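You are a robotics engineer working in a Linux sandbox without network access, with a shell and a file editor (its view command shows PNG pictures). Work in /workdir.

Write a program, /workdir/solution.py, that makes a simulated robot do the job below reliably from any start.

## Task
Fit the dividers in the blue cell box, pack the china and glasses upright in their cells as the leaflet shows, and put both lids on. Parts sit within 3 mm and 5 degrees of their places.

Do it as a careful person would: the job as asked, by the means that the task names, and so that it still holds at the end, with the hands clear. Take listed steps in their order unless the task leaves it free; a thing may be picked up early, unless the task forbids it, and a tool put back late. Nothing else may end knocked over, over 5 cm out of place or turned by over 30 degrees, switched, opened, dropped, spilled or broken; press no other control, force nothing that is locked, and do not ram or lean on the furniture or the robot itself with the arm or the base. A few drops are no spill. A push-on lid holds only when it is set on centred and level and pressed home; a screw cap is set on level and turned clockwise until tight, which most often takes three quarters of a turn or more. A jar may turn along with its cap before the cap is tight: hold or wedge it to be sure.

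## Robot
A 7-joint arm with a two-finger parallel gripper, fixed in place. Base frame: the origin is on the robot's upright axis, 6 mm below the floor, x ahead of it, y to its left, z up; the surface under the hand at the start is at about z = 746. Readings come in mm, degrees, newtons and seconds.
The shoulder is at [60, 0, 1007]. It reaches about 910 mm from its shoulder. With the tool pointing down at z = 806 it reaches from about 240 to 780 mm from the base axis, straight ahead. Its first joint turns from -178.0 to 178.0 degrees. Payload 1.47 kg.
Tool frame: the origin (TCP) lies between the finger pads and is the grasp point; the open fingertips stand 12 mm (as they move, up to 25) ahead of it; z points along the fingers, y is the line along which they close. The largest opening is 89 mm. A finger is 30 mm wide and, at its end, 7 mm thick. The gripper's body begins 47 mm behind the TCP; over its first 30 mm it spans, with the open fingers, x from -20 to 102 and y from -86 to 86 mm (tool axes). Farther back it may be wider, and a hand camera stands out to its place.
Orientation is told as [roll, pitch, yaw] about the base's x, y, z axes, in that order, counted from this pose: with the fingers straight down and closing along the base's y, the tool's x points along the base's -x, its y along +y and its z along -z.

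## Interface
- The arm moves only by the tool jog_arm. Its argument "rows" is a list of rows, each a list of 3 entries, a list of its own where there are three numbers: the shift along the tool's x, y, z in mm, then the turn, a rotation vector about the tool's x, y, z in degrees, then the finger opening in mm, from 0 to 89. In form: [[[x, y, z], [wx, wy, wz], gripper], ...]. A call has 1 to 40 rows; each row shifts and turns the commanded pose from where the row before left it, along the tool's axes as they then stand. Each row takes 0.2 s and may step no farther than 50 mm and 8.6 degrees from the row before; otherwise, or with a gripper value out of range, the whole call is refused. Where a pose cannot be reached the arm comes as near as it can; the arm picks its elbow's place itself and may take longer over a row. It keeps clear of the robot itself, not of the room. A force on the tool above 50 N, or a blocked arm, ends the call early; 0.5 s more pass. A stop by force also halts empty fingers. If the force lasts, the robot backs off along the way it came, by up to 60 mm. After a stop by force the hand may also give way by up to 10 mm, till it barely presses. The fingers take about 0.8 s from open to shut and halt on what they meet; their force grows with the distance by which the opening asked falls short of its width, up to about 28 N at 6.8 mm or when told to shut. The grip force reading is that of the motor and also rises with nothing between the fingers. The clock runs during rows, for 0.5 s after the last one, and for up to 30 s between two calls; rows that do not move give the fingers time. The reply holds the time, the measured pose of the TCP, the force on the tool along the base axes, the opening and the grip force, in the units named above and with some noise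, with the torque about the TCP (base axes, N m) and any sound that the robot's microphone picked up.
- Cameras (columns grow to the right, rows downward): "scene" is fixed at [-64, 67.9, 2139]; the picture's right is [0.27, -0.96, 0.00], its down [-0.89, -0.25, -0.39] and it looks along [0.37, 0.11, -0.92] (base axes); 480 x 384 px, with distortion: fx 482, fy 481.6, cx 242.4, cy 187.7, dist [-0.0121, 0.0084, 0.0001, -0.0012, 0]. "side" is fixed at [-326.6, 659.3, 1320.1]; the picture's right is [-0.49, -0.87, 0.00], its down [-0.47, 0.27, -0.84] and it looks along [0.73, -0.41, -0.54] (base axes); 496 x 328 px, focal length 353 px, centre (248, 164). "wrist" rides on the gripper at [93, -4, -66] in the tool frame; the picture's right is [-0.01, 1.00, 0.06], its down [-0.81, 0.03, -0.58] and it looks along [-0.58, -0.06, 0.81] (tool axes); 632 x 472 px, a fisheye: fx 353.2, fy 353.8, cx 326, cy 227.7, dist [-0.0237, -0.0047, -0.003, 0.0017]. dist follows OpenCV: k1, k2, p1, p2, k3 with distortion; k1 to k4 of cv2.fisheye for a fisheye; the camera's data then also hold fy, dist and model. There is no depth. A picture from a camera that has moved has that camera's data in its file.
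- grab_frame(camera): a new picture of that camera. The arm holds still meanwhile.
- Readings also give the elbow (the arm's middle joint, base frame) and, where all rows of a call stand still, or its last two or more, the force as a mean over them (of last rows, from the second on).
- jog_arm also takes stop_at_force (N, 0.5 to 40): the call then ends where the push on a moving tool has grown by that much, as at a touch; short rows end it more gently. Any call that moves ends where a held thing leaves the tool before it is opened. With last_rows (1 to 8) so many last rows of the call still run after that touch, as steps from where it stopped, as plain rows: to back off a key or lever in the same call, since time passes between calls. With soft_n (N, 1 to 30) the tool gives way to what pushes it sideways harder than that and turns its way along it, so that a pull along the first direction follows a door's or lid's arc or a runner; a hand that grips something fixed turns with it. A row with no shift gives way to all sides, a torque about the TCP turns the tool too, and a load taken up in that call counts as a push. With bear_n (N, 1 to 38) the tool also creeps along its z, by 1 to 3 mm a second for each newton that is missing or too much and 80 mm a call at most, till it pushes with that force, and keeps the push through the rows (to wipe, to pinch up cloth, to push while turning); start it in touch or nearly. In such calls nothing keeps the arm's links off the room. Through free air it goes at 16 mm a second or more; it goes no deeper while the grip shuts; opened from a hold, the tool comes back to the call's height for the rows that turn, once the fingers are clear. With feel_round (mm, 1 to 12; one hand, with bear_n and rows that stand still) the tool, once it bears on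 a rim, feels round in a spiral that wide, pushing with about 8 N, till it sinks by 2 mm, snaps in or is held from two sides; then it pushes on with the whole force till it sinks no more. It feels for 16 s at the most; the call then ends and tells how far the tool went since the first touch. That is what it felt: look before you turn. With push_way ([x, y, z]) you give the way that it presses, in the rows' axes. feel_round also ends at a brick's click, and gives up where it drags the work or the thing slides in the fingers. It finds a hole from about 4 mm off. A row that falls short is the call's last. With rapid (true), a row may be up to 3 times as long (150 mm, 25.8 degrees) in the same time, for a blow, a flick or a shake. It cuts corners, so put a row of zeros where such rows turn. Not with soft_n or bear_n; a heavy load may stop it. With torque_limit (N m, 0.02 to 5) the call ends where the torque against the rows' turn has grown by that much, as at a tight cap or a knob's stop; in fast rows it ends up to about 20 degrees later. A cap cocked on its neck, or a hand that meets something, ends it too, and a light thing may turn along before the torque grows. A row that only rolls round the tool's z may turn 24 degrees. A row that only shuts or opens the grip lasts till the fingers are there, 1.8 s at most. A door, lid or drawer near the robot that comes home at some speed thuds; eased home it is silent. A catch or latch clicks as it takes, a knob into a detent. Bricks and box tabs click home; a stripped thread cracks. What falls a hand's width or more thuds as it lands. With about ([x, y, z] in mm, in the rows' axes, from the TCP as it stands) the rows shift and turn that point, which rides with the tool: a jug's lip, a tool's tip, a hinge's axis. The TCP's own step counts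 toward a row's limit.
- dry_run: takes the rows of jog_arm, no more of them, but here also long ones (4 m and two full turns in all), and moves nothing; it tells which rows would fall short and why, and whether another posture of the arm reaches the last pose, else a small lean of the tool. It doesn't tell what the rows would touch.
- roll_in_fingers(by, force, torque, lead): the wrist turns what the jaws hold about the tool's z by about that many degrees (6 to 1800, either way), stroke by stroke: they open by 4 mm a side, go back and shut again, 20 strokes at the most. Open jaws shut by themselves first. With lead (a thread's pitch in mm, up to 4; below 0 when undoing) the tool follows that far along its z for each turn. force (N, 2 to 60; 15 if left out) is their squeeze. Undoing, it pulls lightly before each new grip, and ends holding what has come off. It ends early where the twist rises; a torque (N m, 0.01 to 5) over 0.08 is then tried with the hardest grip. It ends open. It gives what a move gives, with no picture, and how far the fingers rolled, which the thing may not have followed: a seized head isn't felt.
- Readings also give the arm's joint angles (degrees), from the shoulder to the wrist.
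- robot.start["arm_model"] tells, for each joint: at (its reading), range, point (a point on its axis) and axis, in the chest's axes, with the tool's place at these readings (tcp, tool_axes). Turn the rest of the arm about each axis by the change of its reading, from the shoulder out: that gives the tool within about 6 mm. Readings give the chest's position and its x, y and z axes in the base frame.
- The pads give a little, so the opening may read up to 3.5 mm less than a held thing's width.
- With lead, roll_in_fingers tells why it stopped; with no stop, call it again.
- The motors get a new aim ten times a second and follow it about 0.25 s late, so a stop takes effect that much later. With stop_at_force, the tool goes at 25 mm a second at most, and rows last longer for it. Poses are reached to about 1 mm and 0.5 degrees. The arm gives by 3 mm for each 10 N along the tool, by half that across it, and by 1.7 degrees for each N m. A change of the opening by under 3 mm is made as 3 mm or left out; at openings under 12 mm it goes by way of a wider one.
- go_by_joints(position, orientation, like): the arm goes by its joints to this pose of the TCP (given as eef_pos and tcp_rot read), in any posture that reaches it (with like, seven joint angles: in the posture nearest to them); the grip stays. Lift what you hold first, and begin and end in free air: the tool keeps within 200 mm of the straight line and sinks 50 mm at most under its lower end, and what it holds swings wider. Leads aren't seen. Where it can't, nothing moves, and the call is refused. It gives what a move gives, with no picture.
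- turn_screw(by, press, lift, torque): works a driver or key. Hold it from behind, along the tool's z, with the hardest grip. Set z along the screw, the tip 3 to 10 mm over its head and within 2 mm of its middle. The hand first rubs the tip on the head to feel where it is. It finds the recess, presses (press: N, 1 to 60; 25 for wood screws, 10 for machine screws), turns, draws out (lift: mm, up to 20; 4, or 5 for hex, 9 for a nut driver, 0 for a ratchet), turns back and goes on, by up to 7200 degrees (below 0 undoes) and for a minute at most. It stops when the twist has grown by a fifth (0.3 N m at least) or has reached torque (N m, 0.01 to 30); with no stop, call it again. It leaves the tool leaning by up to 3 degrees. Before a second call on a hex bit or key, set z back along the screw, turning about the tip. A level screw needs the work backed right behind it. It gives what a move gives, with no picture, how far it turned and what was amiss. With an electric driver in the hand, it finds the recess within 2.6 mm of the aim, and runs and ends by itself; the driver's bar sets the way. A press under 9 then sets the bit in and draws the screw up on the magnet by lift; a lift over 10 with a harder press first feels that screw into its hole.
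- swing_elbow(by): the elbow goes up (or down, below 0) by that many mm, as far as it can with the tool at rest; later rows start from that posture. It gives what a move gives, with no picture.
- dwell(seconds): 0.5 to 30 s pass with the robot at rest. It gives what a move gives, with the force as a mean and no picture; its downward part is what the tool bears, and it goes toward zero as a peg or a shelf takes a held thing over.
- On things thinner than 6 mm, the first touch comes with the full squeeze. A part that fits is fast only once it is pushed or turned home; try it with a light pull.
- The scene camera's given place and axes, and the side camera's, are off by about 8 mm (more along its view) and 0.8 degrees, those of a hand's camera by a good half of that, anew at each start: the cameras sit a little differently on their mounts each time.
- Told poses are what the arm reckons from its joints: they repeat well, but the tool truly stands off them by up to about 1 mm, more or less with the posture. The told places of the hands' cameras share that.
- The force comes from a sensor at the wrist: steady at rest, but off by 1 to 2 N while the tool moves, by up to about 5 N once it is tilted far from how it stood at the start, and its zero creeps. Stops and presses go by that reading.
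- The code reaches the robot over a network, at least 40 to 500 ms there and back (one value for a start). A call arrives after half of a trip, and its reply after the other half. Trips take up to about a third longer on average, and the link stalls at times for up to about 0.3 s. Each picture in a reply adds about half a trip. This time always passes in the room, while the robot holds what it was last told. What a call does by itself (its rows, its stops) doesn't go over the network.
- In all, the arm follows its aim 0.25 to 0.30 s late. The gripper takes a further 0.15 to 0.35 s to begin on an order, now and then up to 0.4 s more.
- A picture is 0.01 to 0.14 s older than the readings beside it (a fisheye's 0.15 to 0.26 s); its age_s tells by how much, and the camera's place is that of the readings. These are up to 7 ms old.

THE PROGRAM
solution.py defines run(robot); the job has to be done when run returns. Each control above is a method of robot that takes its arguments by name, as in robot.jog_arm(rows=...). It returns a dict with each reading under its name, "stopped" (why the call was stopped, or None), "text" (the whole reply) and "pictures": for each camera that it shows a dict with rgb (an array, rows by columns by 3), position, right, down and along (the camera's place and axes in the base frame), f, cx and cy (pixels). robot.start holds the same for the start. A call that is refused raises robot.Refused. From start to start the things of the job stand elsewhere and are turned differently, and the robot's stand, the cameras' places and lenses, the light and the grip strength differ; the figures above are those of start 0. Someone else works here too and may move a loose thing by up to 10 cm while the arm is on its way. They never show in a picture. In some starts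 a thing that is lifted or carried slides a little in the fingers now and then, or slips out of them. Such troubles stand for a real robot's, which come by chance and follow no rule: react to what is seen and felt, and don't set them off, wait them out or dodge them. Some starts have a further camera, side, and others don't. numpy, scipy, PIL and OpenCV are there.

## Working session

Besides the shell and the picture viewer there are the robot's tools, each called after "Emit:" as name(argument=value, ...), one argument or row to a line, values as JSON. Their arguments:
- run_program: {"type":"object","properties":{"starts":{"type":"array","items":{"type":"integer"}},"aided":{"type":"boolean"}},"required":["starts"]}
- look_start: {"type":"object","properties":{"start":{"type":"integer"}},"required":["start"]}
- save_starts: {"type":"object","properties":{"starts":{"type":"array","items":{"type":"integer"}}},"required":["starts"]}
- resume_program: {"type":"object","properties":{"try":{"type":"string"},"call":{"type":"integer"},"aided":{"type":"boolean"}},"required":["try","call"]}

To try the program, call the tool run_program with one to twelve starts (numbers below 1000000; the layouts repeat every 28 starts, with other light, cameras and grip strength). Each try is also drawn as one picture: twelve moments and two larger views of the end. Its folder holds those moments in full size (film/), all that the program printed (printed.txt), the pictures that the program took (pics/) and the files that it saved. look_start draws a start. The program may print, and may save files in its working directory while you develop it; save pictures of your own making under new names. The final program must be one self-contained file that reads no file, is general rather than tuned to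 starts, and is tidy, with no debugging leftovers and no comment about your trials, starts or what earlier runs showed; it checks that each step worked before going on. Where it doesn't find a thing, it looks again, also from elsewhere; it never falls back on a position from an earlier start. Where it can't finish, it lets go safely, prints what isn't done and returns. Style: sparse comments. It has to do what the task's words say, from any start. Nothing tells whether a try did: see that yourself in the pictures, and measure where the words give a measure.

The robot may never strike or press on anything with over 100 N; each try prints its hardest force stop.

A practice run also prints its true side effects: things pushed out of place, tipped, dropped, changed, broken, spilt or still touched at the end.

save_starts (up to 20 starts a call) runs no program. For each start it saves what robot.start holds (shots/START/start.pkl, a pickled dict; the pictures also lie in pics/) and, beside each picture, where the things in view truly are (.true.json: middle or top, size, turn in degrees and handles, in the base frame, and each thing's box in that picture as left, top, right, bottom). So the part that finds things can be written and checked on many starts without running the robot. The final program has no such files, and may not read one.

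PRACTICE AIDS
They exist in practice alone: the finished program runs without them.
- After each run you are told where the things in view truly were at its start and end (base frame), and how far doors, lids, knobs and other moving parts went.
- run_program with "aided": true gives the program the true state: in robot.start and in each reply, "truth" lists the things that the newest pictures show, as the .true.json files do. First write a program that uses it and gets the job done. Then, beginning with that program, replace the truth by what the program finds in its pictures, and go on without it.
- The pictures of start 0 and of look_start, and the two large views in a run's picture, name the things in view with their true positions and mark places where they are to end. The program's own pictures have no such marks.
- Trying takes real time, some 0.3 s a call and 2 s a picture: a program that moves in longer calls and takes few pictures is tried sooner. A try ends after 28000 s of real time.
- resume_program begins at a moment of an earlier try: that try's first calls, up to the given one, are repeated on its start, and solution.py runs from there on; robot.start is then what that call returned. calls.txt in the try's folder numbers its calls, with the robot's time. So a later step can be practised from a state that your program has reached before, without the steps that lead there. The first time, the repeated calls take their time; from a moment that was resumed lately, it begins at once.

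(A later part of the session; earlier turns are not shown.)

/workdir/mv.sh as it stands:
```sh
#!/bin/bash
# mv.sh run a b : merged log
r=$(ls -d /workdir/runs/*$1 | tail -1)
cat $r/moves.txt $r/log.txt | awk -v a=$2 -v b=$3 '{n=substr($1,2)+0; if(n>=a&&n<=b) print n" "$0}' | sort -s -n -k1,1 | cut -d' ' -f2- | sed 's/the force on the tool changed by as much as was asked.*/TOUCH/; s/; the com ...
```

```bash
cd /workdir && g() { ./mv.sh $1 $2 $3 330 | sed 's/F=.*gap/gap/; s/gf=[0-9.]* //; s/t=[0-9.]* //' | cut -c1-210; echo; }; g 026_start113 398 414; g 026_start113 436 492 | grep -v "hold\|sight"; g 026_start113 528 545;  g 026_start113 663 674
```

```text
#398 [-78.1,457,959.6] [0,0.3,-108.8] gap=88.7 q=[126,2,-19,116,1,62,35.0]  
#399 [-77.9,457.5,960.7] [0,0.3,-108.8] gap=88.7 q=[126,2,-19,116,1,62,35.0]  
#401 [-135.9,374.7,934.9] [-0.1,20,-96.9] gap=88.7 q=[-6,25,131,142,-45,48,71.0]  
#402 [-136.3,374.9,935.0] [-0.1,19.9,-96.9] gap=88.7 q=[-6,25,131,142,-45,48,71.0]  
#403 straighten [-6.3 24.6 131.2 142.3 -44.8 47.6 71.3]
#404 [-158.3,416.4,1062.0] [-0.1,-0.1,-62.4] gap=88.7 q=[26,15,101,103,-15,80,12.0]  
#404 WARN refused it found no way there; nothing moved
#405 [-139.5,381.1,1061.4] [0.1,-0.1,7.8] gap=88.7 q=[25,37,115,110,-33,88,-42.0]  
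#405 WARN refused it found no way there; nothing moved
#406 [-139.9,381.3,1061.5] [0.1,-0.2,-132.5] gap=88.7 q=[-3,16,128,111,-13,80,81.0]  
#406 WARN refused it found no way there; nothing moved
#407 [-131.8,377.9,960.3] [0,0,38.4] gap=88.7 q=[26,46,108,124,-44,78,-66.0]  
#408 [-131.7,378,960.4] [0,0,38.3] gap=88.7 q=[26,46,108,124,-44,78,-66.0]  
#409 grip glass 0.00 [645.1 40.1 812.5 180.0 0.0 0.0 0.0]
#409 straighten [26.2 46.0 107.8 123.7 -44.4 78.3 -66.1]
#410 [-153.4,419.1,1062.1] [0.1,0,-63.1] gap=88.7 q=[25,15,101,103,-15,80,12.0]  
#410 WARN refused it found no way there; nothing moved
#411 [-134.4,383.1,1061.8] [0,0.1,7.1] gap=88.7 q=[24,37,115,110,-33,88,-42.0]  
#411 WARN refused it found no way there; nothing moved
#412 [-134.7,383.3,1061.6] [0.1,-0.1,-133.2] gap=88.7 q=[-3,17,128,111,-13,80,82.0]  
#412 WARN refused it found no way there; nothing moved
#413 [554.6,417.5,864.1] [-0.2,0,-139.4] gap=88.7 q=[-108,-52,129,74,40,72,-21.0]  
#414 [553.5,416.7,864.1] [-0.1,0,-139.9] gap=88.7 q=[-108,-52,129,75,40,72,-20.0]  

#436 [435.9,391.5,863.7] [0.2,0,-177.7] gap=42.5 q=[-79,-40,114,106,41,63,17.0]  
#436 straighten [-79.1 -40.3 114.0 105.6 41.4 62.7 16.8]
#437 [384.8,338.3,1061.2] [0,0.3,-133.9] gap=42.5 q=[-37,-13,76,104,13,79,-10.0]  
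#438 [385.1,339.2,1061.9] [0.1,0,-134.0] gap=42.5 q=[37,-2,9,104,0,78,0.0]  
#439 [376.6,402.4,898.8] [0,20.1,176.5] gap=88.4 q=[42,7,15,124,-29,43,81.0]  
#440 [376.5,402.1,900.4] [-0.1,20.1,176.5] gap=88.4 q=[42,7,16,124,-29,43,81.0]  
#441 box [-0.8 -0.3 -0.1] 0.00 0.91 0.80
#441 placed glass [1.6 0.1 0.5] [1.4 0.7 -0.5] [0.0 0.0 0.0] 0.97
#441 grip glass 353.70 [513.6 65.4 756.0 157.3 0.0 0.0 0.0]
#442 [274,466.9,864.3] [-0.2,-0.1,-137.3] gap=88.4 q=[40,17,27,115,-10,50,29.0]  
#443 [273.7,466.6,863.1] [-0.2,-0.1,-137.4] gap=88.4 q=[40,17,27,116,-10,50,29.0]  
#445 [273.7,466.6,863.2] [-0.2,-0.1,-136.9] gap=88.4 q=[40,17,27,116,-10,50,29.0]  
#446 [273.5,466.3,756.9] [0.1,0.2,-136.8] gap=88.4 q=[44,29,22,118,-18,36,35.0]  
#448 [273.3,466.7,756.9] [0.5,-0.1,-136.3] gap=88.4 q=[44,29,22,118,-18,36,35.0]  
#449 [273.4,466.7,757.1] [0.5,-0.1,-136.3] gap=76.2 q=[44,29,22,118,-18,36,35.0]  
#450 closed 76.20 74.80 [3.7 38.4 5.8] [0.0 37.4 4.4] [0.4 0.2 1.6]
#451 [273,467,864.4] [0.5,-0.1,-136.3] gap=76.2 q=[41,17,26,115,-10,50,29.0]  
#452 SLID glass [-9.6 -0.1 -2.0] [-1.8 -0.8 -0.0] 0.69
#452 REGRASP glass
#453 [705.8,4,861.3] [-2.8,0.7,-120.2] gap=76.2 q=[-9,43,13,73,-7,67,-56.0]  
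#454 [705.9,3.1,863.4] [-2.8,0.7,-120.2] gap=76.2 q=[-9,43,13,73,-7,67,-56.0]  
#456 [705.8,3.2,863.1] [-2.8,0.7,-120.2] gap=76.2 q=[-9,43,13,73,-7,67,-56.0]  
#457 [705.8,3.2,863.1] [-2.8,0.7,-120.2] gap=76.2 q=[-9,43,13,73,-7,67,-56.0]  
#458 [704.7,2.6,765.5] [-2.7,0.7,-120.2] gap=76.2 q=[-8,50,12,77,-8,56,-56.0]  
#459 [704.8,2.8,759.8] [-2.7,0.7,-120.2] gap=76.2 q=[-8,51,12,77,-8,55,-56.0] row 10: TOUCH
#459 lowered 3 [-0.5 -0.2 3.1] [0.5 0.7 0.6] True
#460 [704.8,2.8,759.8] [-2.7,0.7,-120.2] gap=83.0 q=[-8,51,12,77,-8,55,-56.0]  
#461 [705.2,3.2,784.7] [-2.7,0.7,-120.2] gap=83.0 q=[-9,48,12,77,-8,58,-56.0]  
#462 [705.2,2.5,863.7] [-2.7,0.7,-120.2] gap=83.0 q=[-9,43,13,73,-7,67,-56.0]  
#462 grip glass 26.96 [616.3 1.2 762.1 148.6 0.0 48.0 -0.0]
#463 [675.8,12.6,865.8] [0.3,48,150.1] gap=88.7 q=[-115,-44,121,125,21,-4,34.0]  
#464 [675.6,13.1,867.0] [0.2,48.1,150.2] gap=88.7 q=[-115,-44,121,125,21,-4,34.0]  
#466 [673.9,12.8,866.7] [0,47.9,149.0] gap=49.6 q=[-114,-45,120,125,22,-3,35.0]  
#467 [673.4,13,762.9] [0,47.9,149.0] gap=49.6 q=[-125,-56,134,122,24,-13,40.0]  
#469 [673.2,13.2,761.8] [0,47.9,149.0] gap=49.6 q=[-125,-56,134,122,24,-13,40.0]  
#470 [673.6,12,763.0] [0,47.9,149.0] gap=49.6 q=[-125,-56,134,122,24,-13,40.0]  
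#471 [673.6,12.1,763.0] [0,47.9,149.0] gap=33.7 q=[-125,-56,134,122,24,-13,40.0]  
#472 closed 33.70 36.69 [37.2 -0.2 58.7] [37.5 0.0 58.3] [0.7 0.6 0.0]
#473 [672.9,12.3,870.0] [0,47.8,148.9] gap=33.7 q=[-114,-44,120,125,21,-3,35.0]  
#474 REGRASP glass
#475 [174,529.2,905.9] [0.6,-42.1,-45.4] gap=33.7 q=[-70,-45,149,72,-11,94,-50.0]  
#476 [173.9,529.3,906.8] [0.6,-42,-45.4] gap=33.7 q=[-70,-45,149,72,-11,94,-51.0]  
#478 [174.8,529.4,906.7] [0.2,-42.5,-45.1] gap=33.7 q=[-70,-46,149,72,-11,95,-51.0]  
#479 [175.1,529.4,907.8] [-0.4,-42.1,-44.8] gap=33.7 q=[-70,-46,149,71,-11,95,-51.0]  
#480 [175.3,528.5,807.9] [-0.1,-41.8,-44.6] gap=33.7 q=[-72,-52,153,77,-10,84,-47.0]  
#481 [175.1,529,801.4] [0,-41.9,-44.6] gap=33.7 q=[-72,-52,152,77,-10,83,-47.0] row 11: TOUCH
#481 lowered 3 [0.2 -0.2 1.3] [0.8 0.2 0.6] True
#482 [175,529,801.5] [0,-41.9,-44.6] gap=40.1 q=[-72,-52,152,77,-10,83,-47.0]  
#483 [174.8,528.4,826.1] [0,-41.8,-44.6] gap=40.1 q=[-71,-50,151,77,-10,85,-48.0]  
#484 [174.6,530.2,847.9] [0.2,-41.8,-44.7] gap=40.1 q=[-70,-49,150,76,-9,87,-49.0] row 3: the arm was blocked (arm near the robot's body)
#484 grip glass 0.00 [535.1 76.7 812.5 180.0 0.0 0.0 0.0]
#485 [174.2,529.4,845.9] [0,-41.9,-44.6] gap=40.1 q=[-70,-49,150,76,-9,87,-49.0] row 1: the arm was blocked (arm near the robot's body)
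#485 straighten [-69.9 -49.1 149.9 75.9 -9.3 87.1 -48.9]
#486 [158.5,459.2,1060.5] [0,-0.1,-102.0] gap=40.1 q=[-59,3,138,104,-2,78,1.0]  
#487 [158.8,459.6,1061.8] [0.1,0.1,-102.1] gap=40.1 q=[69,-2,8,104,0,78,-0.0]  
#488 [183.6,520.3,862.8] [-0.2,-0.1,-103.2] gap=88.7 q=[74,19,3,110,-1,51,0.0]  
#489 [183.4,521.1,863.0] [-0.1,0,-103.1] gap=88.7 q=[74,19,3,110,-1,51,0.0]  
#491 [182.3,521,864.0] [-0.1,0,-103.6] gap=50.0 q=[74,19,3,110,-1,51,1.0]  
#492 [181.2,520.5,812.2] [-0.1,-0.1,-103.6] gap=50.0 q=[74,24,3,113,-2,44,2.0]  

#528 [441.2,274.9,1061.5] [0,0.1,-144.5] gap=88.7 q=[38,-2,-2,104,-0,78,0.0]  
#529 [423.6,286,960.7] [0.3,0,98.7] gap=88.7 q=[36,-1,3,119,0,62,119.0]  
#530 [423.4,287.2,960.9] [0.2,0,98.8] gap=88.7 q=[36,-1,3,119,0,62,119.0]  
#532 [413.9,389.2,934.6] [-0.2,20.3,111.8] gap=88.7 q=[48,21,9,95,-20,77,131.0]  
#533 [415,388.9,935.9] [-0.3,19.8,111.7] gap=88.7 q=[47,20,9,95,-20,76,131.0]  
#535 [413.4,378.3,960.8] [-0.4,0,-98.9] gap=88.7 q=[29,10,19,106,-3,64,-32.0]  
#536 [411.9,378,959.7] [0.1,0.1,-98.9] gap=88.7 q=[29,10,19,107,-4,64,-32.0]  
#537 found glass [326.6 456.3 741.9] -0.18 28.50 0.71
#537 grip glass 239.57 [528.2 59.8 759.9 283.0 0.0 0.0 -0.0]
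#538 [324.7,456.4,863.3] [-0.2,-0.1,-17.0] gap=88.7 q=[31,21,31,112,-14,51,-94.0]  
#539 [325.8,456.7,863.3] [-0.1,-0.1,-17.1] gap=88.7 q=[31,21,31,112,-14,52,-94.0]  
#540 sight glass [326.9 455.9 741.9] [0.3 -0.4 0.1] 0.01 0.90 0.84
#541 [325.8,456.7,863.3] [-0.1,-0.1,-17.1] gap=52.0 q=[31,21,31,112,-14,52,-94.0]  
#542 [325.5,457.7,769.6] [0.1,-0.1,-17.1] gap=52.0 q=[34,31,27,114,-22,40,-88.0] row 21: TOUCH
#542 GONE glass [325.5 457.7 769.6]
#543 [325.1,456.1,862.9] [0.1,-0.1,-17.1] gap=52.0 q=[30,21,32,112,-14,51,-93.0]  
#543 straighten [30.1 20.6 32.3 112.0 -14.1 51.1 -93.2]
#544 [296.9,406,1062.6] [-0.3,0.1,-120.4] gap=52.0 q=[31,-2,28,104,1,78,-1.0]  
#545 [296,406.8,1061.4] [-0.3,0,-120.2] gap=52.0 q=[51,-2,9,104,1,78,-0.0]  

#663 [525.3,66.2,1061.5] [-0.1,-0.1,-171.8] gap=88.7 q=[19,-2,-11,104,-0,78,0.0]  
#664 [-77.8,428,959.0] [0.1,0,-173.1] gap=88.7 q=[62,-4,44,122,4,62,98.0]  
#665 [-78.7,428.1,960.2] [0.1,-0.1,-173.1] gap=88.7 q=[62,-4,44,122,4,62,98.0]  
#666 straighten [62.5 -4.4 44.4 121.6 3.6 61.7 98.2]
#667 [-84.5,447.6,1061.1] [0.2,-0.1,-72.1] gap=88.7 q=[66,-2,41,103,1,78,-1.0]  
#668 [-84.8,447.1,1062.1] [0.2,-0.2,-72.2] gap=88.7 q=[85,-2,22,103,0,79,-0.0]  
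#669 [-131.7,419,985.8] [-0.3,11.8,-134.2] gap=88.7 q=[163,-7,-42,121,-18,62,84.0]  ["out of reach,approached as far as the arm can: row 11 (row 11: the arm would meet the robot's body; short by 5.0 mm and 3.0 
#669 WARN travel 
#669 straighten [163.0 -6.9 -41.8 120.6 -18.0 62.4 83.6]
#670 [-136.8,427.5,1062.2] [-0.1,-0.1,-65.2] gap=88.7 q=[151,-2,-36,103,-1,79,1.0]  
#670 WARN refused it found no way there; nothing moved
#671 [-118.7,391,1062.3] [-0.1,0.1,4.3] gap=88.7 q=[151,-12,-32,112,-6,78,-64.0]  
#672 [-118.8,390.8,1061.8] [0,0.2,4.5] gap=88.7 q=[112,-10,2,112,1,78,-70.0]  
#673 [-147.2,399,980.2] [0.2,12.9,-111.1] gap=88.7 q=[156,-12,-32,127,-20,57,65.0]  ["out of reach,approached as far as the arm can: row 18 (row 18: the arm would meet the robot's body; short by 2.0 mm and 3.0 
#673 WARN travel 
#673 straighten [155.5 -11.5 -31.7 127.4 -20.1 56.7 65.4]
#674 [-155.9,415.4,1056.8] [0.2,0.9,-65.4] gap=88.7 q=[157,-4,-38,106,-3,76,5.0]  ["out of reach,approached as far as the arm can: row 8 (row 8: the arm would meet the robot's body; short by 5.0 mm and 3.0 degr
#674 WARN refused it found no way there; nothing moved
```

```bash
cd /workdir && wc -l parts/*.py && cat parts/00_head.py parts/05_hand.py parts/50_arm.py
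```

```text
  106 parts/00_head.py
   69 parts/05_hand.py
  195 parts/10_view.py
  299 parts/20_shapes.py
  283 parts/30_find.py
  192 parts/50_arm.py
  326 parts/60_job.py
  363 parts/70_pack.py
 1833 total
"""Packs the china box: dividers, glasses, egg cups, cruets, pot lid, box lid."""
import copy
import functools
import itertools
from dataclasses import dataclass, replace

import cv2
import numpy as np
from scipy import ndimage
from scipy.spatial.transform import Rotation

UP = np.array([0.0, 0.0, 1.0])
HAND_DOWN = np.diag([-1.0, 1.0, -1.0])
ROUGH_TABLE = 742.0


# ---------------------------------------------------------------- geometry

def turn(vector):
    return Rotation.from_rotvec(np.array(vector, float), degrees=True).as_matrix()


def turn_of(matrix):
    return Rotation.from_matrix(matrix).as_rotvec(degrees=True)


def yawed(angle):
    c, s = np.cos(np.radians(angle)), np.sin(np.radians(angle))
    return np.array([[c, -s, 0.0], [s, c, 0.0], [0.0, 0.0, 1.0]])


def heading(angle):
    return yawed(angle)[:, 0]


def bearing(vector):
    return float(np.degrees(np.arctan2(vector[1], vector[0])))


def wrap(angle, period=360.0):
    return (angle + period / 2) % period - period / 2


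def norm(vectors):
    return np.linalg.norm(vectors, axis=-1)


def unit(vectors):
    return vectors / (norm(vectors)[..., None] + 1e-12)


def at_height(point, z):
    return np.array([point[0], point[1], z], float)


def apart(a, b):
    return float(np.hypot(a[0] - b[0], a[1] - b[1]))


def hand_axes(yaw, pitch=0.0):
    """The camera looks along yaw; a positive pitch swings the fingers toward its side."""
    return yawed(yaw) @ turn([0, pitch, 0]) @ HAND_DOWN


def hand_yaw(pose):
    return bearing(pose.R[:, 1]) - 90


@dataclass
class Pose:
    p: np.ndarray
    R: np.ndarray

    def __call__(self, points):
        return np.asarray(points, float) @ self.R.T + self.p

    def __matmul__(self, other):
        return Pose(self(other.p), self.R @ other.R)

    def local(self, points):
        return (np.asarray(points, float) - self.p) @ self.R

    def inverse(self):
        return Pose(-self.p @ self.R, self.R.T)

    def shifted(self, by):
        return Pose(self.p + by, self.R)

    def turned(self, angle):
        return Pose(self.p, self.R @ yawed(angle))

    def nudged(self, step):
        return self @ Pose(np.asarray(step[:3], float), turn(step[3:6]))

    def nudged_about(self, frame, step):
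        return frame.nudged(step) @ frame.inverse() @ self

    @property
    def yaw(self):
        return bearing(self.R[:, 0])

    @property
    def tilt(self):
        return float(np.degrees(np.arccos(np.clip(self.R[2, 2], -1, 1))))


# ---------------------------------------------------------------- the hand

GAPE, TIGHT_GAPE, NARROWEST = 13.0, 6.5, 12.5


@dataclass
class Grip:
    """A grip that is not square serves only to move a thing to where it can be taken squarely."""
    cost: float
    hand: Pose
    width: float
    square: bool = True
    gape: float = GAPE

    @property
    def opening(self):
        return min(self.width + self.gape, 89) if self.width > 10 else NARROWEST


def block_points(low, high, step):
    axes = [np.linspace(a, b, int(np.ceil((b - a) / step)) + 1) for a, b in zip(low, high)]
    return np.stack(np.meshgrid(*axes), -1).reshape(-1, 3)


def tip_reach(gap):
    return float(np.sqrt(55.0 ** 2 - (gap / 2 - 9) ** 2) - 29.8)


def finger_blocks(gap):
    """The fingers as boxes in the tool frame: plate, rib and linkage on either side."""
    tip, inner = tip_reach(gap), gap / 2
    blocks = []
    for half_width, near, far, back, front in ((15, inner, inner + 7.2, tip - 40, tip),
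                                               (7, inner, inner + 13.2, tip - 40, tip - 7),
                                               (19, inner, inner + 20, tip - 54, tip - 40),
                                               (19, inner, inner * 0.7 + 55, -90, tip - 54)):
        blocks.append((np.array([-half_width, near, back]), np.array([half_width, far, front])))
        blocks.append((np.array([-half_width, -far, back]), np.array([half_width, -near, front])))
    return blocks


def hand_blocks(gap):
    return finger_blocks(gap) + [(np.array([-25, -50, -77]), np.array([108, 50, -45])),
                                 (np.array([-50, -55, -220]), np.array([120, 55, -77]))]


def distance_to(blocks, points):
    low, high = np.array(blocks).transpose(1, 0, 2)[:, :, None]
    return float(np.min(norm(points - np.clip(points, low, high)), initial=99.0))


def lowest(hand, gap):
    return min(hand(np.where(hand.R[2] > 0, low, high))[2] for low, high in hand_blocks(gap))


def kept_over(hand, gap, z):
    return hand.shifted(UP * max(0.0, z - lowest(hand, gap)))


def backed(hand):
    """The hand's pose drawn a little upward along its pads."""
    return hand.shifted(25 * unit(UP - hand.R[2, 1] * hand.R[:, 1]))


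def pinch(point, R, depth, width):
    """The hand's pose with that point between the pads, depth behind their tips."""
    return Pose(point + R[:, 2] * (depth - tip_reach(width)), R)


# ---------------------------------------------------------------- the arm

BENT, STRETCHED = 36.0, 29.0


class Trouble(Exception):
    """A step cannot be done."""


    """The thing at hand is not where it was thought to be."""


class Kinematics:
    def __init__(self, start):
        model, chest = start["arm_model"], np.array(start["chest position"], float)
        self.zero = np.array(model["at"], float)
        self.limits = np.array(model["range"], float)
        self.points = np.array(model["point"], float) + chest
        self.axes = unit(np.array(model["axis"], float))
        self.tool = Pose(np.array(model["tcp"], float) + chest, np.array(model["tool_axes"], float).T)
        self.shoulder = self.points[0]

    def forward(self, joints):
        turns = Rotation.from_rotvec(self.axes * (joints - self.zero)[:, None], degrees=True).as_matrix()
        R, p, points, axes = np.eye(3), np.zeros(3), [], []
        for point, axis, step in zip(self.points, self.axes, turns):
            points.append(R @ point + p)
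            axes.append(R @ axis)
            p, R = p + R @ (point - step @ point), R @ step
        return Pose(p, R) @ self.tool, np.array(points), np.array(axes)

    def solve(self, pose, bend=BENT):
        """Joints for the pose with the elbow up and still bent, or None."""
        azimuth = bearing(pose.p - self.shoulder)
        joints = np.array([azimuth, 15, 0, 95, 0, 60, wrap(azimuth - bearing(pose.R[:, 1]) - 90)])
        free = [0, 1, 3, 4, 5, 6]
        for _ in range(25):
            tool, points, axes = self.forward(joints)
            error = np.r_[pose.p - tool.p, 300 * np.radians(turn_of(pose.R @ tool.R.T))]
            if norm(error) < 0.5:
                joints[6] = wrap(joints[6])
                inside = np.all((joints > self.limits[:, 0] + 8) & (joints < self.limits[:, 1] - 8))
                return joints if inside and bend < joints[3] < 165 and abs(joints[5]) > 10 else None
            jacobian = np.c_[np.cross(axes, tool.p - points), 300 * axes].T[:, free]
            step = np.degrees(np.linalg.solve(jacobian.T @ jacobian + 50 * np.eye(6), jacobian.T @ error))
            joints[free] += step * min(1.0, 25 / np.abs(step).max())
        return None


class Arm:
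    def __init__(self, robot):
        self.robot = robot
        self.kinematics = Kinematics(robot.start)
        self.shoulder = self.kinematics.shoulder
        self.mount = np.zeros(6)
        self.opening, self.gripping = 89.0, False
        self._read(robot.start)
        self.aim = self.pose
        self.bracket = self.pose.inverse() @ View(robot.start["pictures"]["wrist"]).told

    def _read(self, reply):
        self.pose = Pose(np.array(reply["eef_pos"], float),
                         Rotation.from_euler("xyz", reply["tcp_rot"], degrees=True).as_matrix() @ HAND_DOWN)
        self.gap = float(reply["finger_gap"])
        self.force = np.array(reply.get("mean force", reply["force"]), float)
        self.joints = np.array(reply["joint angles"], float)
        self.stopped = reply["stopped"] or ""

    @property
    def camera(self):
        return self.bracket.nudged(self.mount)

    @property
    def askew(self):
        return abs(self.joints[2]) > 30 or self.joints[5] < 0

    def reaches(self, *poses, bend=BENT):
        return all(apart(pose.p, self.shoulder) > 240 and 25 < self.polar(pose)[3] < 335
                   and self.kinematics.solve(pose, bend) is not None for pose in poses)

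    def look(self):
        picture = self.robot.grab_frame(camera="wrist")["pictures"]["wrist"]
        return View(picture, self.mount, self.pose, self.gap)

    def centre_camera(self, views):
        """Shifts the camera's seat sideways till it shows the fingers where they are."""
        offsets = []
        for view in map(copy.copy, views):
            view.remount(self.mount)
            view.clear = np.ones_like(view.clear)
            found = fit([view], Fingers(view.gap), view.hand, 1, [0, 1, 0, 0, 0, 0], (9, 9, 9), 0.05)
            offsets.append(view.hand.local(found.pose.p))
        note("centre", np.median(offsets, 0), np.std(offsets, 0))
        self.mount[:3] -= np.median(offsets, 0) @ self.camera.R

    def move(self, *poses, opening=None, step=40.0, spin=8.0, rest=0, **options):
        """Straight moves through the poses; False if the robot stopped short."""
        if opening is not None:
            self.opening = float(np.clip(opening, 0, 89))
        rows, here = [], self.aim
        for pose in poses:
            shift, swing = pose.p - here.p, turn_of(here.R.T @ pose.R)
            n = max(1, int(np.ceil(max(norm(shift) / step, norm(swing) / spin))))
            rows += [[(shift / n @ here.R @ turn(swing * k / n)).tolist(), (swing / n).tolist(), self.opening]
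                     for k in range(n)]
            here = pose
        rows += [[[0, 0, 0], [0, 0, 0], self.opening]] * rest
        for first in range(0, len(rows), 40):
            self._read(self.robot.jog_arm(rows=rows[first:first + 40], **options))
            if self.stopped:
                break
        error = np.r_[here.local(self.pose.p), turn_of(here.R.T @ self.pose.R)]
        arrived = not self.stopped and norm(error[:3]) < 6 and norm(error[3:]) < 2
        self.aim = here.nudged(error / 2) if arrived else self.pose
        if self.gripping and "left the tool" in self.stopped:
            self._read(self.robot.dwell(seconds=1.5))
        if self.gripping and self.gap < 0.7:
            self.gripping = False
            raise Gone
        return arrived

    def settle(self, pose, points, **options):
        """Moves to the pose and corrects till these points of the tool frame are true to it."""
        for _ in range(3):
            if not self.move(pose, rest=1, **options):
                return False
            if norm((self.pose(points) - pose(points))[:, :2]).max() < 0.6:
                break
        return True

    def close(self):
        self.gripping = True
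        self.move(opening=0, rest=3)

    def open(self, opening):
        self.gripping = False
        self.move(opening=opening, rest=3)

    def around(self, radius, azimuth, z):
        return at_height(self.shoulder + radius * heading(azimuth), z)

    def polar(self, pose):
        azimuth, yaw = bearing(pose.p - self.shoulder), hand_yaw(pose)
        return np.r_[apart(pose.p, self.shoulder), azimuth, pose.p[2], (yaw - azimuth) % 360,
                     turn_of(yawed(-yaw) @ pose.R @ HAND_DOWN)]

    def swing(self, start, end):
        """Poses from start to end round the shoulder, the wrist turning the way that its stops allow."""
        a, b = self.polar(start), self.polar(end)
        change = b - a
        way = norm([change[0], np.radians(change[1]) * max(a[0], b[0]), change[2]])
        count = int(max(way / 39, (abs(change[1] + change[3]) + norm(change[4:])) / 7.9)) + 1
        return [Pose(self.around(radius, azimuth, z), yawed(azimuth + twist) @ turn(lean) @ HAND_DOWN)
                for radius, azimuth, z, twist, *lean in np.linspace(a, b, count + 1)[1:]]

    def unfold(self, pose):
        """Goes to the pose by the joints, ending with the elbow up."""
        angles = Rotation.from_matrix(pose.R @ HAND_DOWN).as_euler("xyz", degrees=True)
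        try:
            self._read(self.robot.go_by_joints(position=pose.p.tolist(), orientation=angles.tolist(),
                                               like=self.kinematics.solve(pose).tolist()))
        except self.robot.Refused as refusal:
            note("WARN refused", refusal)
            return False
        self.aim = self.pose
        return True

    def eye_on(self, target, twist, pitch, distance):
        """The hand's pose that has the target in the free middle of the picture."""
        R = hand_axes(bearing(target - self.shoulder) + twist, pitch)
        return Pose(target - R @ (self.camera.p + turn([0, -23, 0]) @ UP * distance), R)

    def vantage(self, eye, target):
        """A pose within reach that has the camera at eye, or nearer the shoulder, and the target in view."""
        present = self.polar(self.aim)[3]
        for inward in range(0, 400, 40):
            at = eye - inward * heading(bearing(eye - self.shoulder))
            options = []
            for twist, pitch in itertools.product(range(50, 311, 20), range(-20, 61, 10)):
                R = hand_axes(bearing(at - self.shoulder) + twist, pitch)
                x, y, z = unit(target - at) @ R
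                off = np.hypot((np.degrees(np.arctan2(-x, z)) - 23) / 10, np.degrees(np.arcsin(y)) / 25)
                if off < 1:
                    options.append((off + abs(twist - present) / 200 + max(pitch - 20, 0) / 15,
                                    Pose(at - R @ self.camera.p, R)))
            for _, pose in sorted(options, key=lambda option: option[0]):
                if self.reaches(pose):
                    return pose
        raise Trouble("no place to look from")
```

```bash
cd /workdir && cat parts/60_job.py
```

```text
# ---------------------------------------------------------------- the bench

def seat_at(column, row, yaw=0.0, z=Box.floor):
    return Pose(np.array([column * PITCH, row * PITCH, z]), yawed(yaw))


STEPS = ([(LONG, seat_at(0, row)) for row in (0.5, -0.5)]
         + [(SHORT, seat_at(column, 0, 90)) for column in (0, -1, 1)]
         + [(GLASS, seat_at(column, 1)) for column in COLUMNS]
         + [(EGG_CUP, seat_at(column, 0)) for column in COLUMNS]
         + [(shape, seat_at(column, -1)) for shape, column in zip((SALT, PEPPER, VASE, POT), COLUMNS)]
         + [(POT_LID, seat_at(COLUMNS[-1], -1, z=Box.floor + POT_LID_SEAT)), (LID, seat_at(0, 0, z=Box.shoulder))])


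@dataclass(eq=False)
class Thing:
    """A packed thing has a seat, its pose in the box's frame, and the hold by which it was put there."""
    shape: object
    pose: Pose
    seat: Pose = None
    hold: Pose = None

    @property
    def packed(self):
        return self.seat is not None


class Bench:
    """What is known of the table and the things on it, and the means to look at them."""

    def __init__(self, robot):
        self.robot, self.arm = robot, Arm(robot)
        self.level, self.scale, self.azimuth = ROUGH_TABLE, 1.0, 0.0
        self.todo, self.things = list(STEPS), []
        self.corners = self.leaflet = self.rack = self.fixtures = np.zeros((0, 3))
        self.box = self.held = self.hold = self.white = None
        self.fallen = set()

    def loose(self):
        return [thing for thing in self.things if thing is not self.box and not thing.packed]

    def missing(self, kind=object):
        shapes = [shape for shape, _ in self.todo]
        for thing in self.loose():
            shapes.remove(thing.shape)
        return [shape for shape in shapes if isinstance(shape, kind)]

    def middle(self, thing):
        return thing.pose(UP * thing.shape.height * self.scale / 2)

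    def over_box(self, thing):
        return (abs(self.box.pose.local(self.cloud(thing))[:, :2]) < np.array(Box.outer) * self.scale).all(1).any()

    def exposed(self, thing):
        if isinstance(thing.shape, Turned) and self.over_box(thing):
            return Above(thing.shape, thing.pose, self.scale, self.level + (Box.height - 6) * self.scale)
        return thing.shape

    def block(self, shape):
        half = np.array([*shape.half, 0]) * self.scale
        return [(-half, half + UP * shape.height * self.scale)]

    def cloud(self, thing):
        pose = self.arm.pose @ self.hold if thing is self.held else thing.pose
        return pose(hull_of(thing.shape) * self.scale)

    def neighbours(self, thing, point):
        clouds = [self.fixtures] + [self.cloud(other) for other in self.things if other is not thing]
        clouds = [cloud[norm(cloud[:, :2] - point[:2]) < 240] for cloud in clouds]
        return [cloud for cloud in clouds if len(cloud)]

    def crowding(self, hand, gap, clouds):
        """Grows as the hand comes near to the table or the clouds; infinite where it would touch."""
        blocks = hand_blocks(gap)
        rooms = np.r_[lowest(hand, gap) - self.level, [distance_to(blocks, hand.local(cloud)) for cloud in clouds]]
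        return np.inf if rooms.min() < 1 else np.sum(np.maximum(12 - rooms, 0) ** 4) / 150

    def raised(self, hand, load=None):
        """The hand's pose lifted till it, and its load of points, pass over everything on the table."""
        if load is None and self.held:
            load = (hand @ self.hold)(hull_of(self.held.shape) * self.scale)
        bottom = min(lowest(hand, 0), lowest(hand, 89), np.inf if load is None else load[:, 2].min())
        return hand.shifted(UP * max(0.0, self.level + LID.bar_top * self.scale + 20 - bottom))

    def passes(self, hand):
        if self.held and distance_to(self.block(self.held.shape), (hand @ self.hold).local(self.fixtures)) < 20:
            return False
        return distance_to(hand_blocks(89), hand.local(self.fixtures[norm(self.fixtures - hand.p) < 300])) > 20

    def route(self, start, end):
        """A swing from start to end, drawn in toward the shoulder till it is clear and within reach."""
        arm = self.arm
        for radius in (900, 620, 540, 460):
            inner = [pose.shifted(heading(arm.polar(pose)[1]) * min(0, radius - arm.polar(pose)[0]))
                     for pose in (start, end)]
            path = [self.raised(pose) for pose in arm.swing(*inner)]
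            if all(self.passes(pose) for pose in path) and arm.reaches(*path[::2]):
                break
        return [inner[0], *path, end]

    def straighten(self):
        """Brings the elbow up and unwinds the wrist, high over the table."""
        arm = self.arm
        azimuth = arm.polar(arm.aim)[1]
        note("straighten", arm.joints)
        for radius, twist in ((470, 180), (430, 250), (430, 110)):
            pose = Pose(arm.around(radius, azimuth, self.level + 330), hand_axes(azimuth + twist))
            arm.move(*arm.swing(arm.aim, pose))
            if arm.unfold(pose):
                return

    def travel(self, goal, opening=None):
        arm = self.arm
        for attempt in range(3):
            start = self.raised(arm.aim)
            if start.p[2] > arm.aim.p[2] + 1:
                arm.move(start, step=20)
            if attempt == 2 or arm.askew and (attempt or not self.held):
                self.straighten()
            if arm.move(*self.route(arm.aim, self.raised(goal)), opening=opening) and arm.move(self.raised(goal)):
                return
            note("WARN travel", arm.stopped)
        raise Trouble("the arm does not get to its place")

    def look_from(self, pose):
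        self.travel(pose, None if self.held else 89)
        return self.arm.look()

    def look_at(self, target, offset):
        return self.look_from(self.arm.vantage(target + offset, target))

    def unhidden(self, view, thing):
        """The view without the held thing and the china that may stand in front of this thing."""
        limit = min(apart(view.pose.p, thing.pose.p) - 5, 300) if isinstance(thing.shape, Turned) else 300
        return view.without(self.cloud(other) for other in self.things if other is not thing and (
            other is self.held or isinstance(other.shape, Turned) and apart(view.pose.p, other.pose.p) < limit))

    def refit(self, thing, views):
        """The thing as the views show it, allowing for a small shift along the table."""
        give = [1.5 if isinstance(thing.shape, Divider) else 4, 4, 0.3, 0, 0, 2]
        views, frame = [self.unhidden(view, thing) for view in views], Pose(self.middle(thing), yawed(thing.pose.yaw))
        fits = []
        for spread, shift in itertools.product((1, 3, 5, 7, 9) if thing.shape is LID else (1,), AROUND):
            start = thing.pose.shifted(frame.R @ shift * spread)
            fits.append(fit(views, self.exposed(thing), start, self.scale, give, (6, 4, 3, 2, 2), about=frame))
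            if fits[-1].quality > (0.85 if thing.shape is LID else 0.7):
                break
        return best_of(fits)

    def survey(self):
        arm = self.arm
        first, last = table_span(View(self.robot.start["pictures"]["scene"]), arm.shoulder)
        self.azimuth = (first + last) / 2
        arm.move(Pose(at_height(arm.pose.p, self.level + 350), arm.pose.R))
        views = []
        for radius, twist in ((570, 270), (520, 90), (620, 250)):
            poses = [arm.eye_on(arm.around(radius, azimuth, ROUGH_TABLE), twist, 21, 430)
                     for azimuth in np.linspace(last - 12, first + 12, 7)]
            if not views:
                arm.unfold(poses[0])
            views += [self.look_from(pose) for pose in poses if arm.reaches(pose)]
            if self.calibrate(self.spot_box(self.whole_plan(4), views), views):
                break
        else:
            raise Trouble("the box was not found")
        self.find_lid(self.whole_plan(4), views)
        self.map_table(views)
        self.adopt(self.china(standing_pieces, self.whole_plan(2), views))
        self.read_label()
        self.find_rack(views)
        note("missing", [shape.name for shape in self.missing()])
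        self.search(self.box.pose.p, lambda: not self.missing())

    def whole_plan(self, cell):
        return Plan(self.arm.around(650, self.azimuth, self.level), (480, 850), cell, self.azimuth)

    def spot_box(self, plan, views):
        picture, seen = mosaic(plan, views)
        warm = warmth(picture)
        return best_of(fit(nearest(views, pose.p, 3), Box(), pose, scale, [20, 20, 15, 0, 0, 5], WIDE, 0.03)
                       for pose in rectangles(plan, views, (110, 83), 48, seen & (warm > np.percentile(warm[seen], 10)))
                       for scale in (0.95, 1.0, 1.05, 1.1))

    def calibrate(self, rough, views):
        """Views all round the box give its pose and size, the table's height and the camera's true seat."""
        arm = self.arm
        poses = [arm.eye_on(rough.pose(UP * 40), *way) for way in
                 ((295, -10, 290), (250, 35, 290), (180, 0, 330), (180, 20, 250), (110, 35, 290), (65, -10, 290))]
        close = [self.look_from(pose) for pose in poses if arm.reaches(pose)]
        found = best_of(fit(close + nearest(views, rough.pose.p, 3), Box(), rough.pose, rough.scale,
                            [10, 10, 10, 0, 0, 3], (18, 14, 10, 7, 5, 3, 2, 2, 2), 0.05, mount)
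                        for mount in np.random.default_rng(0).normal(size=(16, 6)) * [3, 3, 4, 0.3, 0.3, 0.3])
        note("box", found.pose.p, found.pose.yaw, found.scale, found.mount, rough.quality, found.quality)
        if found.quality > 0.68:
            self.box = Thing(Box(), found.pose)
            self.things.append(self.box)
            self.scale, self.level, arm.mount = found.scale, found.pose.p[2], found.mount
            arm.centre_camera(close)
        views += close
        for view in views:
            view.remount(arm.mount)
            view.mask_gripper()
        self.white = tint_at(close, found.pose(block_points((-95, -70, 4), (95, 70, 4), 10)))
        return self.box is not None

    def find_lid(self, plan, views):
        if self.missing(Lid):
            fits = [fit(nearest(views, pose.p, 3), LID, self.facing_robot(pose), self.scale, [20, 20, 0, 0, 0, 5], WIDE)
                    for pose in rectangles(plan, views, LID.half, LID.height * self.scale, self.open_table(plan))]
            self.adopt((found.quality ** 2, LID, found.pose) for found in fits)

    def facing_robot(self, pose):
        return pose if pose.local(self.arm.shoulder)[1] < 0 else pose.turned(180)

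    def map_table(self, views):
        shoulder, known = self.arm.shoulder, [self.cloud(thing) for thing in self.things]
        self.corners, self.leaflet = table_and_leaflet(self.whole_plan(4), views, known, shoulder)
        sides = sorted(zip(self.corners, np.roll(self.corners, 1, 0)), key=lambda side: apart(sum(side) / 2, shoulder))
        walls = [line(a, b, UP, step=25).points + 40 * unit((a + b) / 2 - self.corners.mean(0)) + UP * z
                 for a, b in sides[1:] for z in range(50, 400, 40)]
        self.fixtures = np.concatenate([self.leaflet] + walls)

    def on_table(self, point):
        return cv2.pointPolygonTest(self.corners[:, :2].astype(np.float32), point[:2].tolist(), False) > 0

    def open_table(self, plan):
        allowed = (plan.inside(self.corners, -15) | (len(self.corners) == 0)) & ~plan.inside(self.leaflet, -5)
        for thing in self.things:
            if thing is not self.held and not thing.packed:
                allowed &= ~plan.inside(self.cloud(thing), -5)
        return allowed

    def china(self, finder, plan, views):
        return finder(plan, views, self.missing(Turned), self.scale, self.white, self.open_table(plan))

    def tumbled(self, shape, centre, views):
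        """Guesses at a thing that has fallen into the box, or onto or against something."""
        if isinstance(shape, Divider):
            plan = Plan(self.box.pose.p, 260, 1)
            yield from standing_dividers(plan, views, self.scale, plan.inside(self.cloud(self.box), -100), [Box.height])
            return
        if shape is LID:
            plan, top, play = Plan(centre, 330, 7), 170, 10
            attitudes = [R @ self.box.pose.turned(yaw).R for R in leanings((0, 14), 16) for yaw in range(-60, 61, 8)]
        else:
            plan, top, play, attitudes = Plan(centre, 200, 3), 110, 5, leanings(range(0, 181, 15), 16)
            views = [view.without(self.cloud(other) for other in self.things if other.shape is shape) for view in views]
        for pose in tumbled_poses(plan, views, shape, self.scale, attitudes, top)[:60]:
            thing = Thing(shape, pose)
            for reaches in (WIDE, (4, 3, 2)):
                found = fit(views, self.exposed(thing), thing.pose, self.scale, [play, play, play, 8, 8, 8], reaches,
                            about=Pose(self.middle(thing), pose.R))
                thing.pose = found.pose
            if found.seen > 0.4 and self.cloud(thing)[:, 2].min() > self.level - 3:
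                tint = 1 if shape is LID else likeness(shape, views, found.pose, self.scale, self.white)
                yield 0.85 * found.quality * tint, shape, found.pose

    def adopt(self, guesses):
        """Takes the best guesses at the missing things for true, but no two in one place."""
        for score, shape, pose in sorted(guesses, key=lambda guess: -guess[0]):
            thing = Thing(shape, pose)
            if score > 0.5 and shape in self.missing() and all(
                    distance_to(self.block(other.shape), other.pose.local(self.middle(thing))) > 9
                    for other in self.things if other in self.loose() or isinstance(other.shape, Turned)):
                self.things.append(thing)
                note("found", shape.name, pose.p, pose.yaw, pose.tilt, score)

    def read_label(self):
        """Turns the box's frame so that the labelled side is its front."""
        box = self.box
        box.pose = self.facing_robot(box.pose)
        wall = block_points((-100, -Box.half[1], 7), (100, -Box.half[1], 19), 3)
        for sideways in (0, 0, 90, 90, -90, -90):
            view = self.look_at(box.pose([0, -60, 20]), box.pose.R @ [sideways, -180, 270])
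            view = view.without(self.cloud(thing) for thing in self.things if thing is not box)
            points = box.pose(wall * self.scale)
            light, seen = sample(view.rgb, view.project(points))[:, 0], view.sees(points)
            middle, ends = light[seen & (abs(wall[:, 0]) < 45)], light[seen & (abs(wall[:, 0]) > 55)]
            note("label", len(middle), len(ends), np.median(middle), np.median(ends))
            if min(len(middle), len(ends)) > 20 and np.median(middle) > 1.5 * np.median(ends) + 5:
                return
            box.pose = box.pose.turned(180)
        raise Trouble("the box's label was not found")

    def find_rack(self, views):
        plan = self.whole_plan(2)
        stripes = ndimage.gaussian_filter(edges_at(plan, views, 45 * self.scale) * self.open_table(plan), 20)
        for at in peaks(np.abs(stripes), 25, 3):
            self.examine(plan.points[at], plan.frame.yaw + np.degrees(np.angle(stripes[at])) / 2)
            racked = [thing.pose for thing in self.things
                      if isinstance(thing.shape, Divider) and thing.pose.p[2] > self.level + RACK_FLOOR / 2]
            if racked:
                self.rack = np.concatenate([pose(block_points((-75, -40, 0), (75, 40, 0), 40)) for pose in racked])
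                return

    def examine(self, centre, across):
        """Looks closely at a part of the table and brings what is known of it up to date."""
        centre = at_height(centre, self.level)
        views = [self.look_at(centre + UP * 30, UP * 260 + heading(across) * offset) for offset in (-130, 0, 130)]
        for thing in self.loose():
            if apart(thing.pose.p, centre) < 200:
                found = self.refit(thing, views)
                if found.quality < 0.35 and found.seen > 0.5:
                    note("WARN forgot", thing.shape.name, found.quality)
                    self.things.remove(thing)
        self.find_lid(Plan(centre, 300, 4), views)
        if self.missing(Turned):
            plan = Plan(centre, 220, 2)
            self.adopt([*self.china(standing_pieces, plan, views), *self.china(lying_pieces, plan, views)])
        if self.missing(Divider):
            plan = Plan(centre, 240, 1)
            feet = [0, RACK_FLOOR, RACK_TOP] if self.fallen else [0, RACK_FLOOR]
            self.adopt(standing_dividers(plan, views, self.scale, self.open_table(plan), feet))
        for shape in self.fallen.intersection(self.missing()):
            self.adopt(self.tumbled(shape, centre, views))

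    def search(self, place, done, across=0.0):
        """Examines the place from all sides, then the whole table, till done() holds."""
        spots = [self.arm.around(radius, self.azimuth + angle, self.level)
                 for radius in (470, 680) for angle in range(-60, 61, 20)]
        spots = sorted((spot for spot in spots if self.on_table(spot)), key=lambda spot: apart(spot, place))
        for centre, angle in [(place, 0), (place, 90), (place, 45)] + [(spot, 90) for spot in spots]:
            if not done():
                self.examine(centre, across + angle)
```

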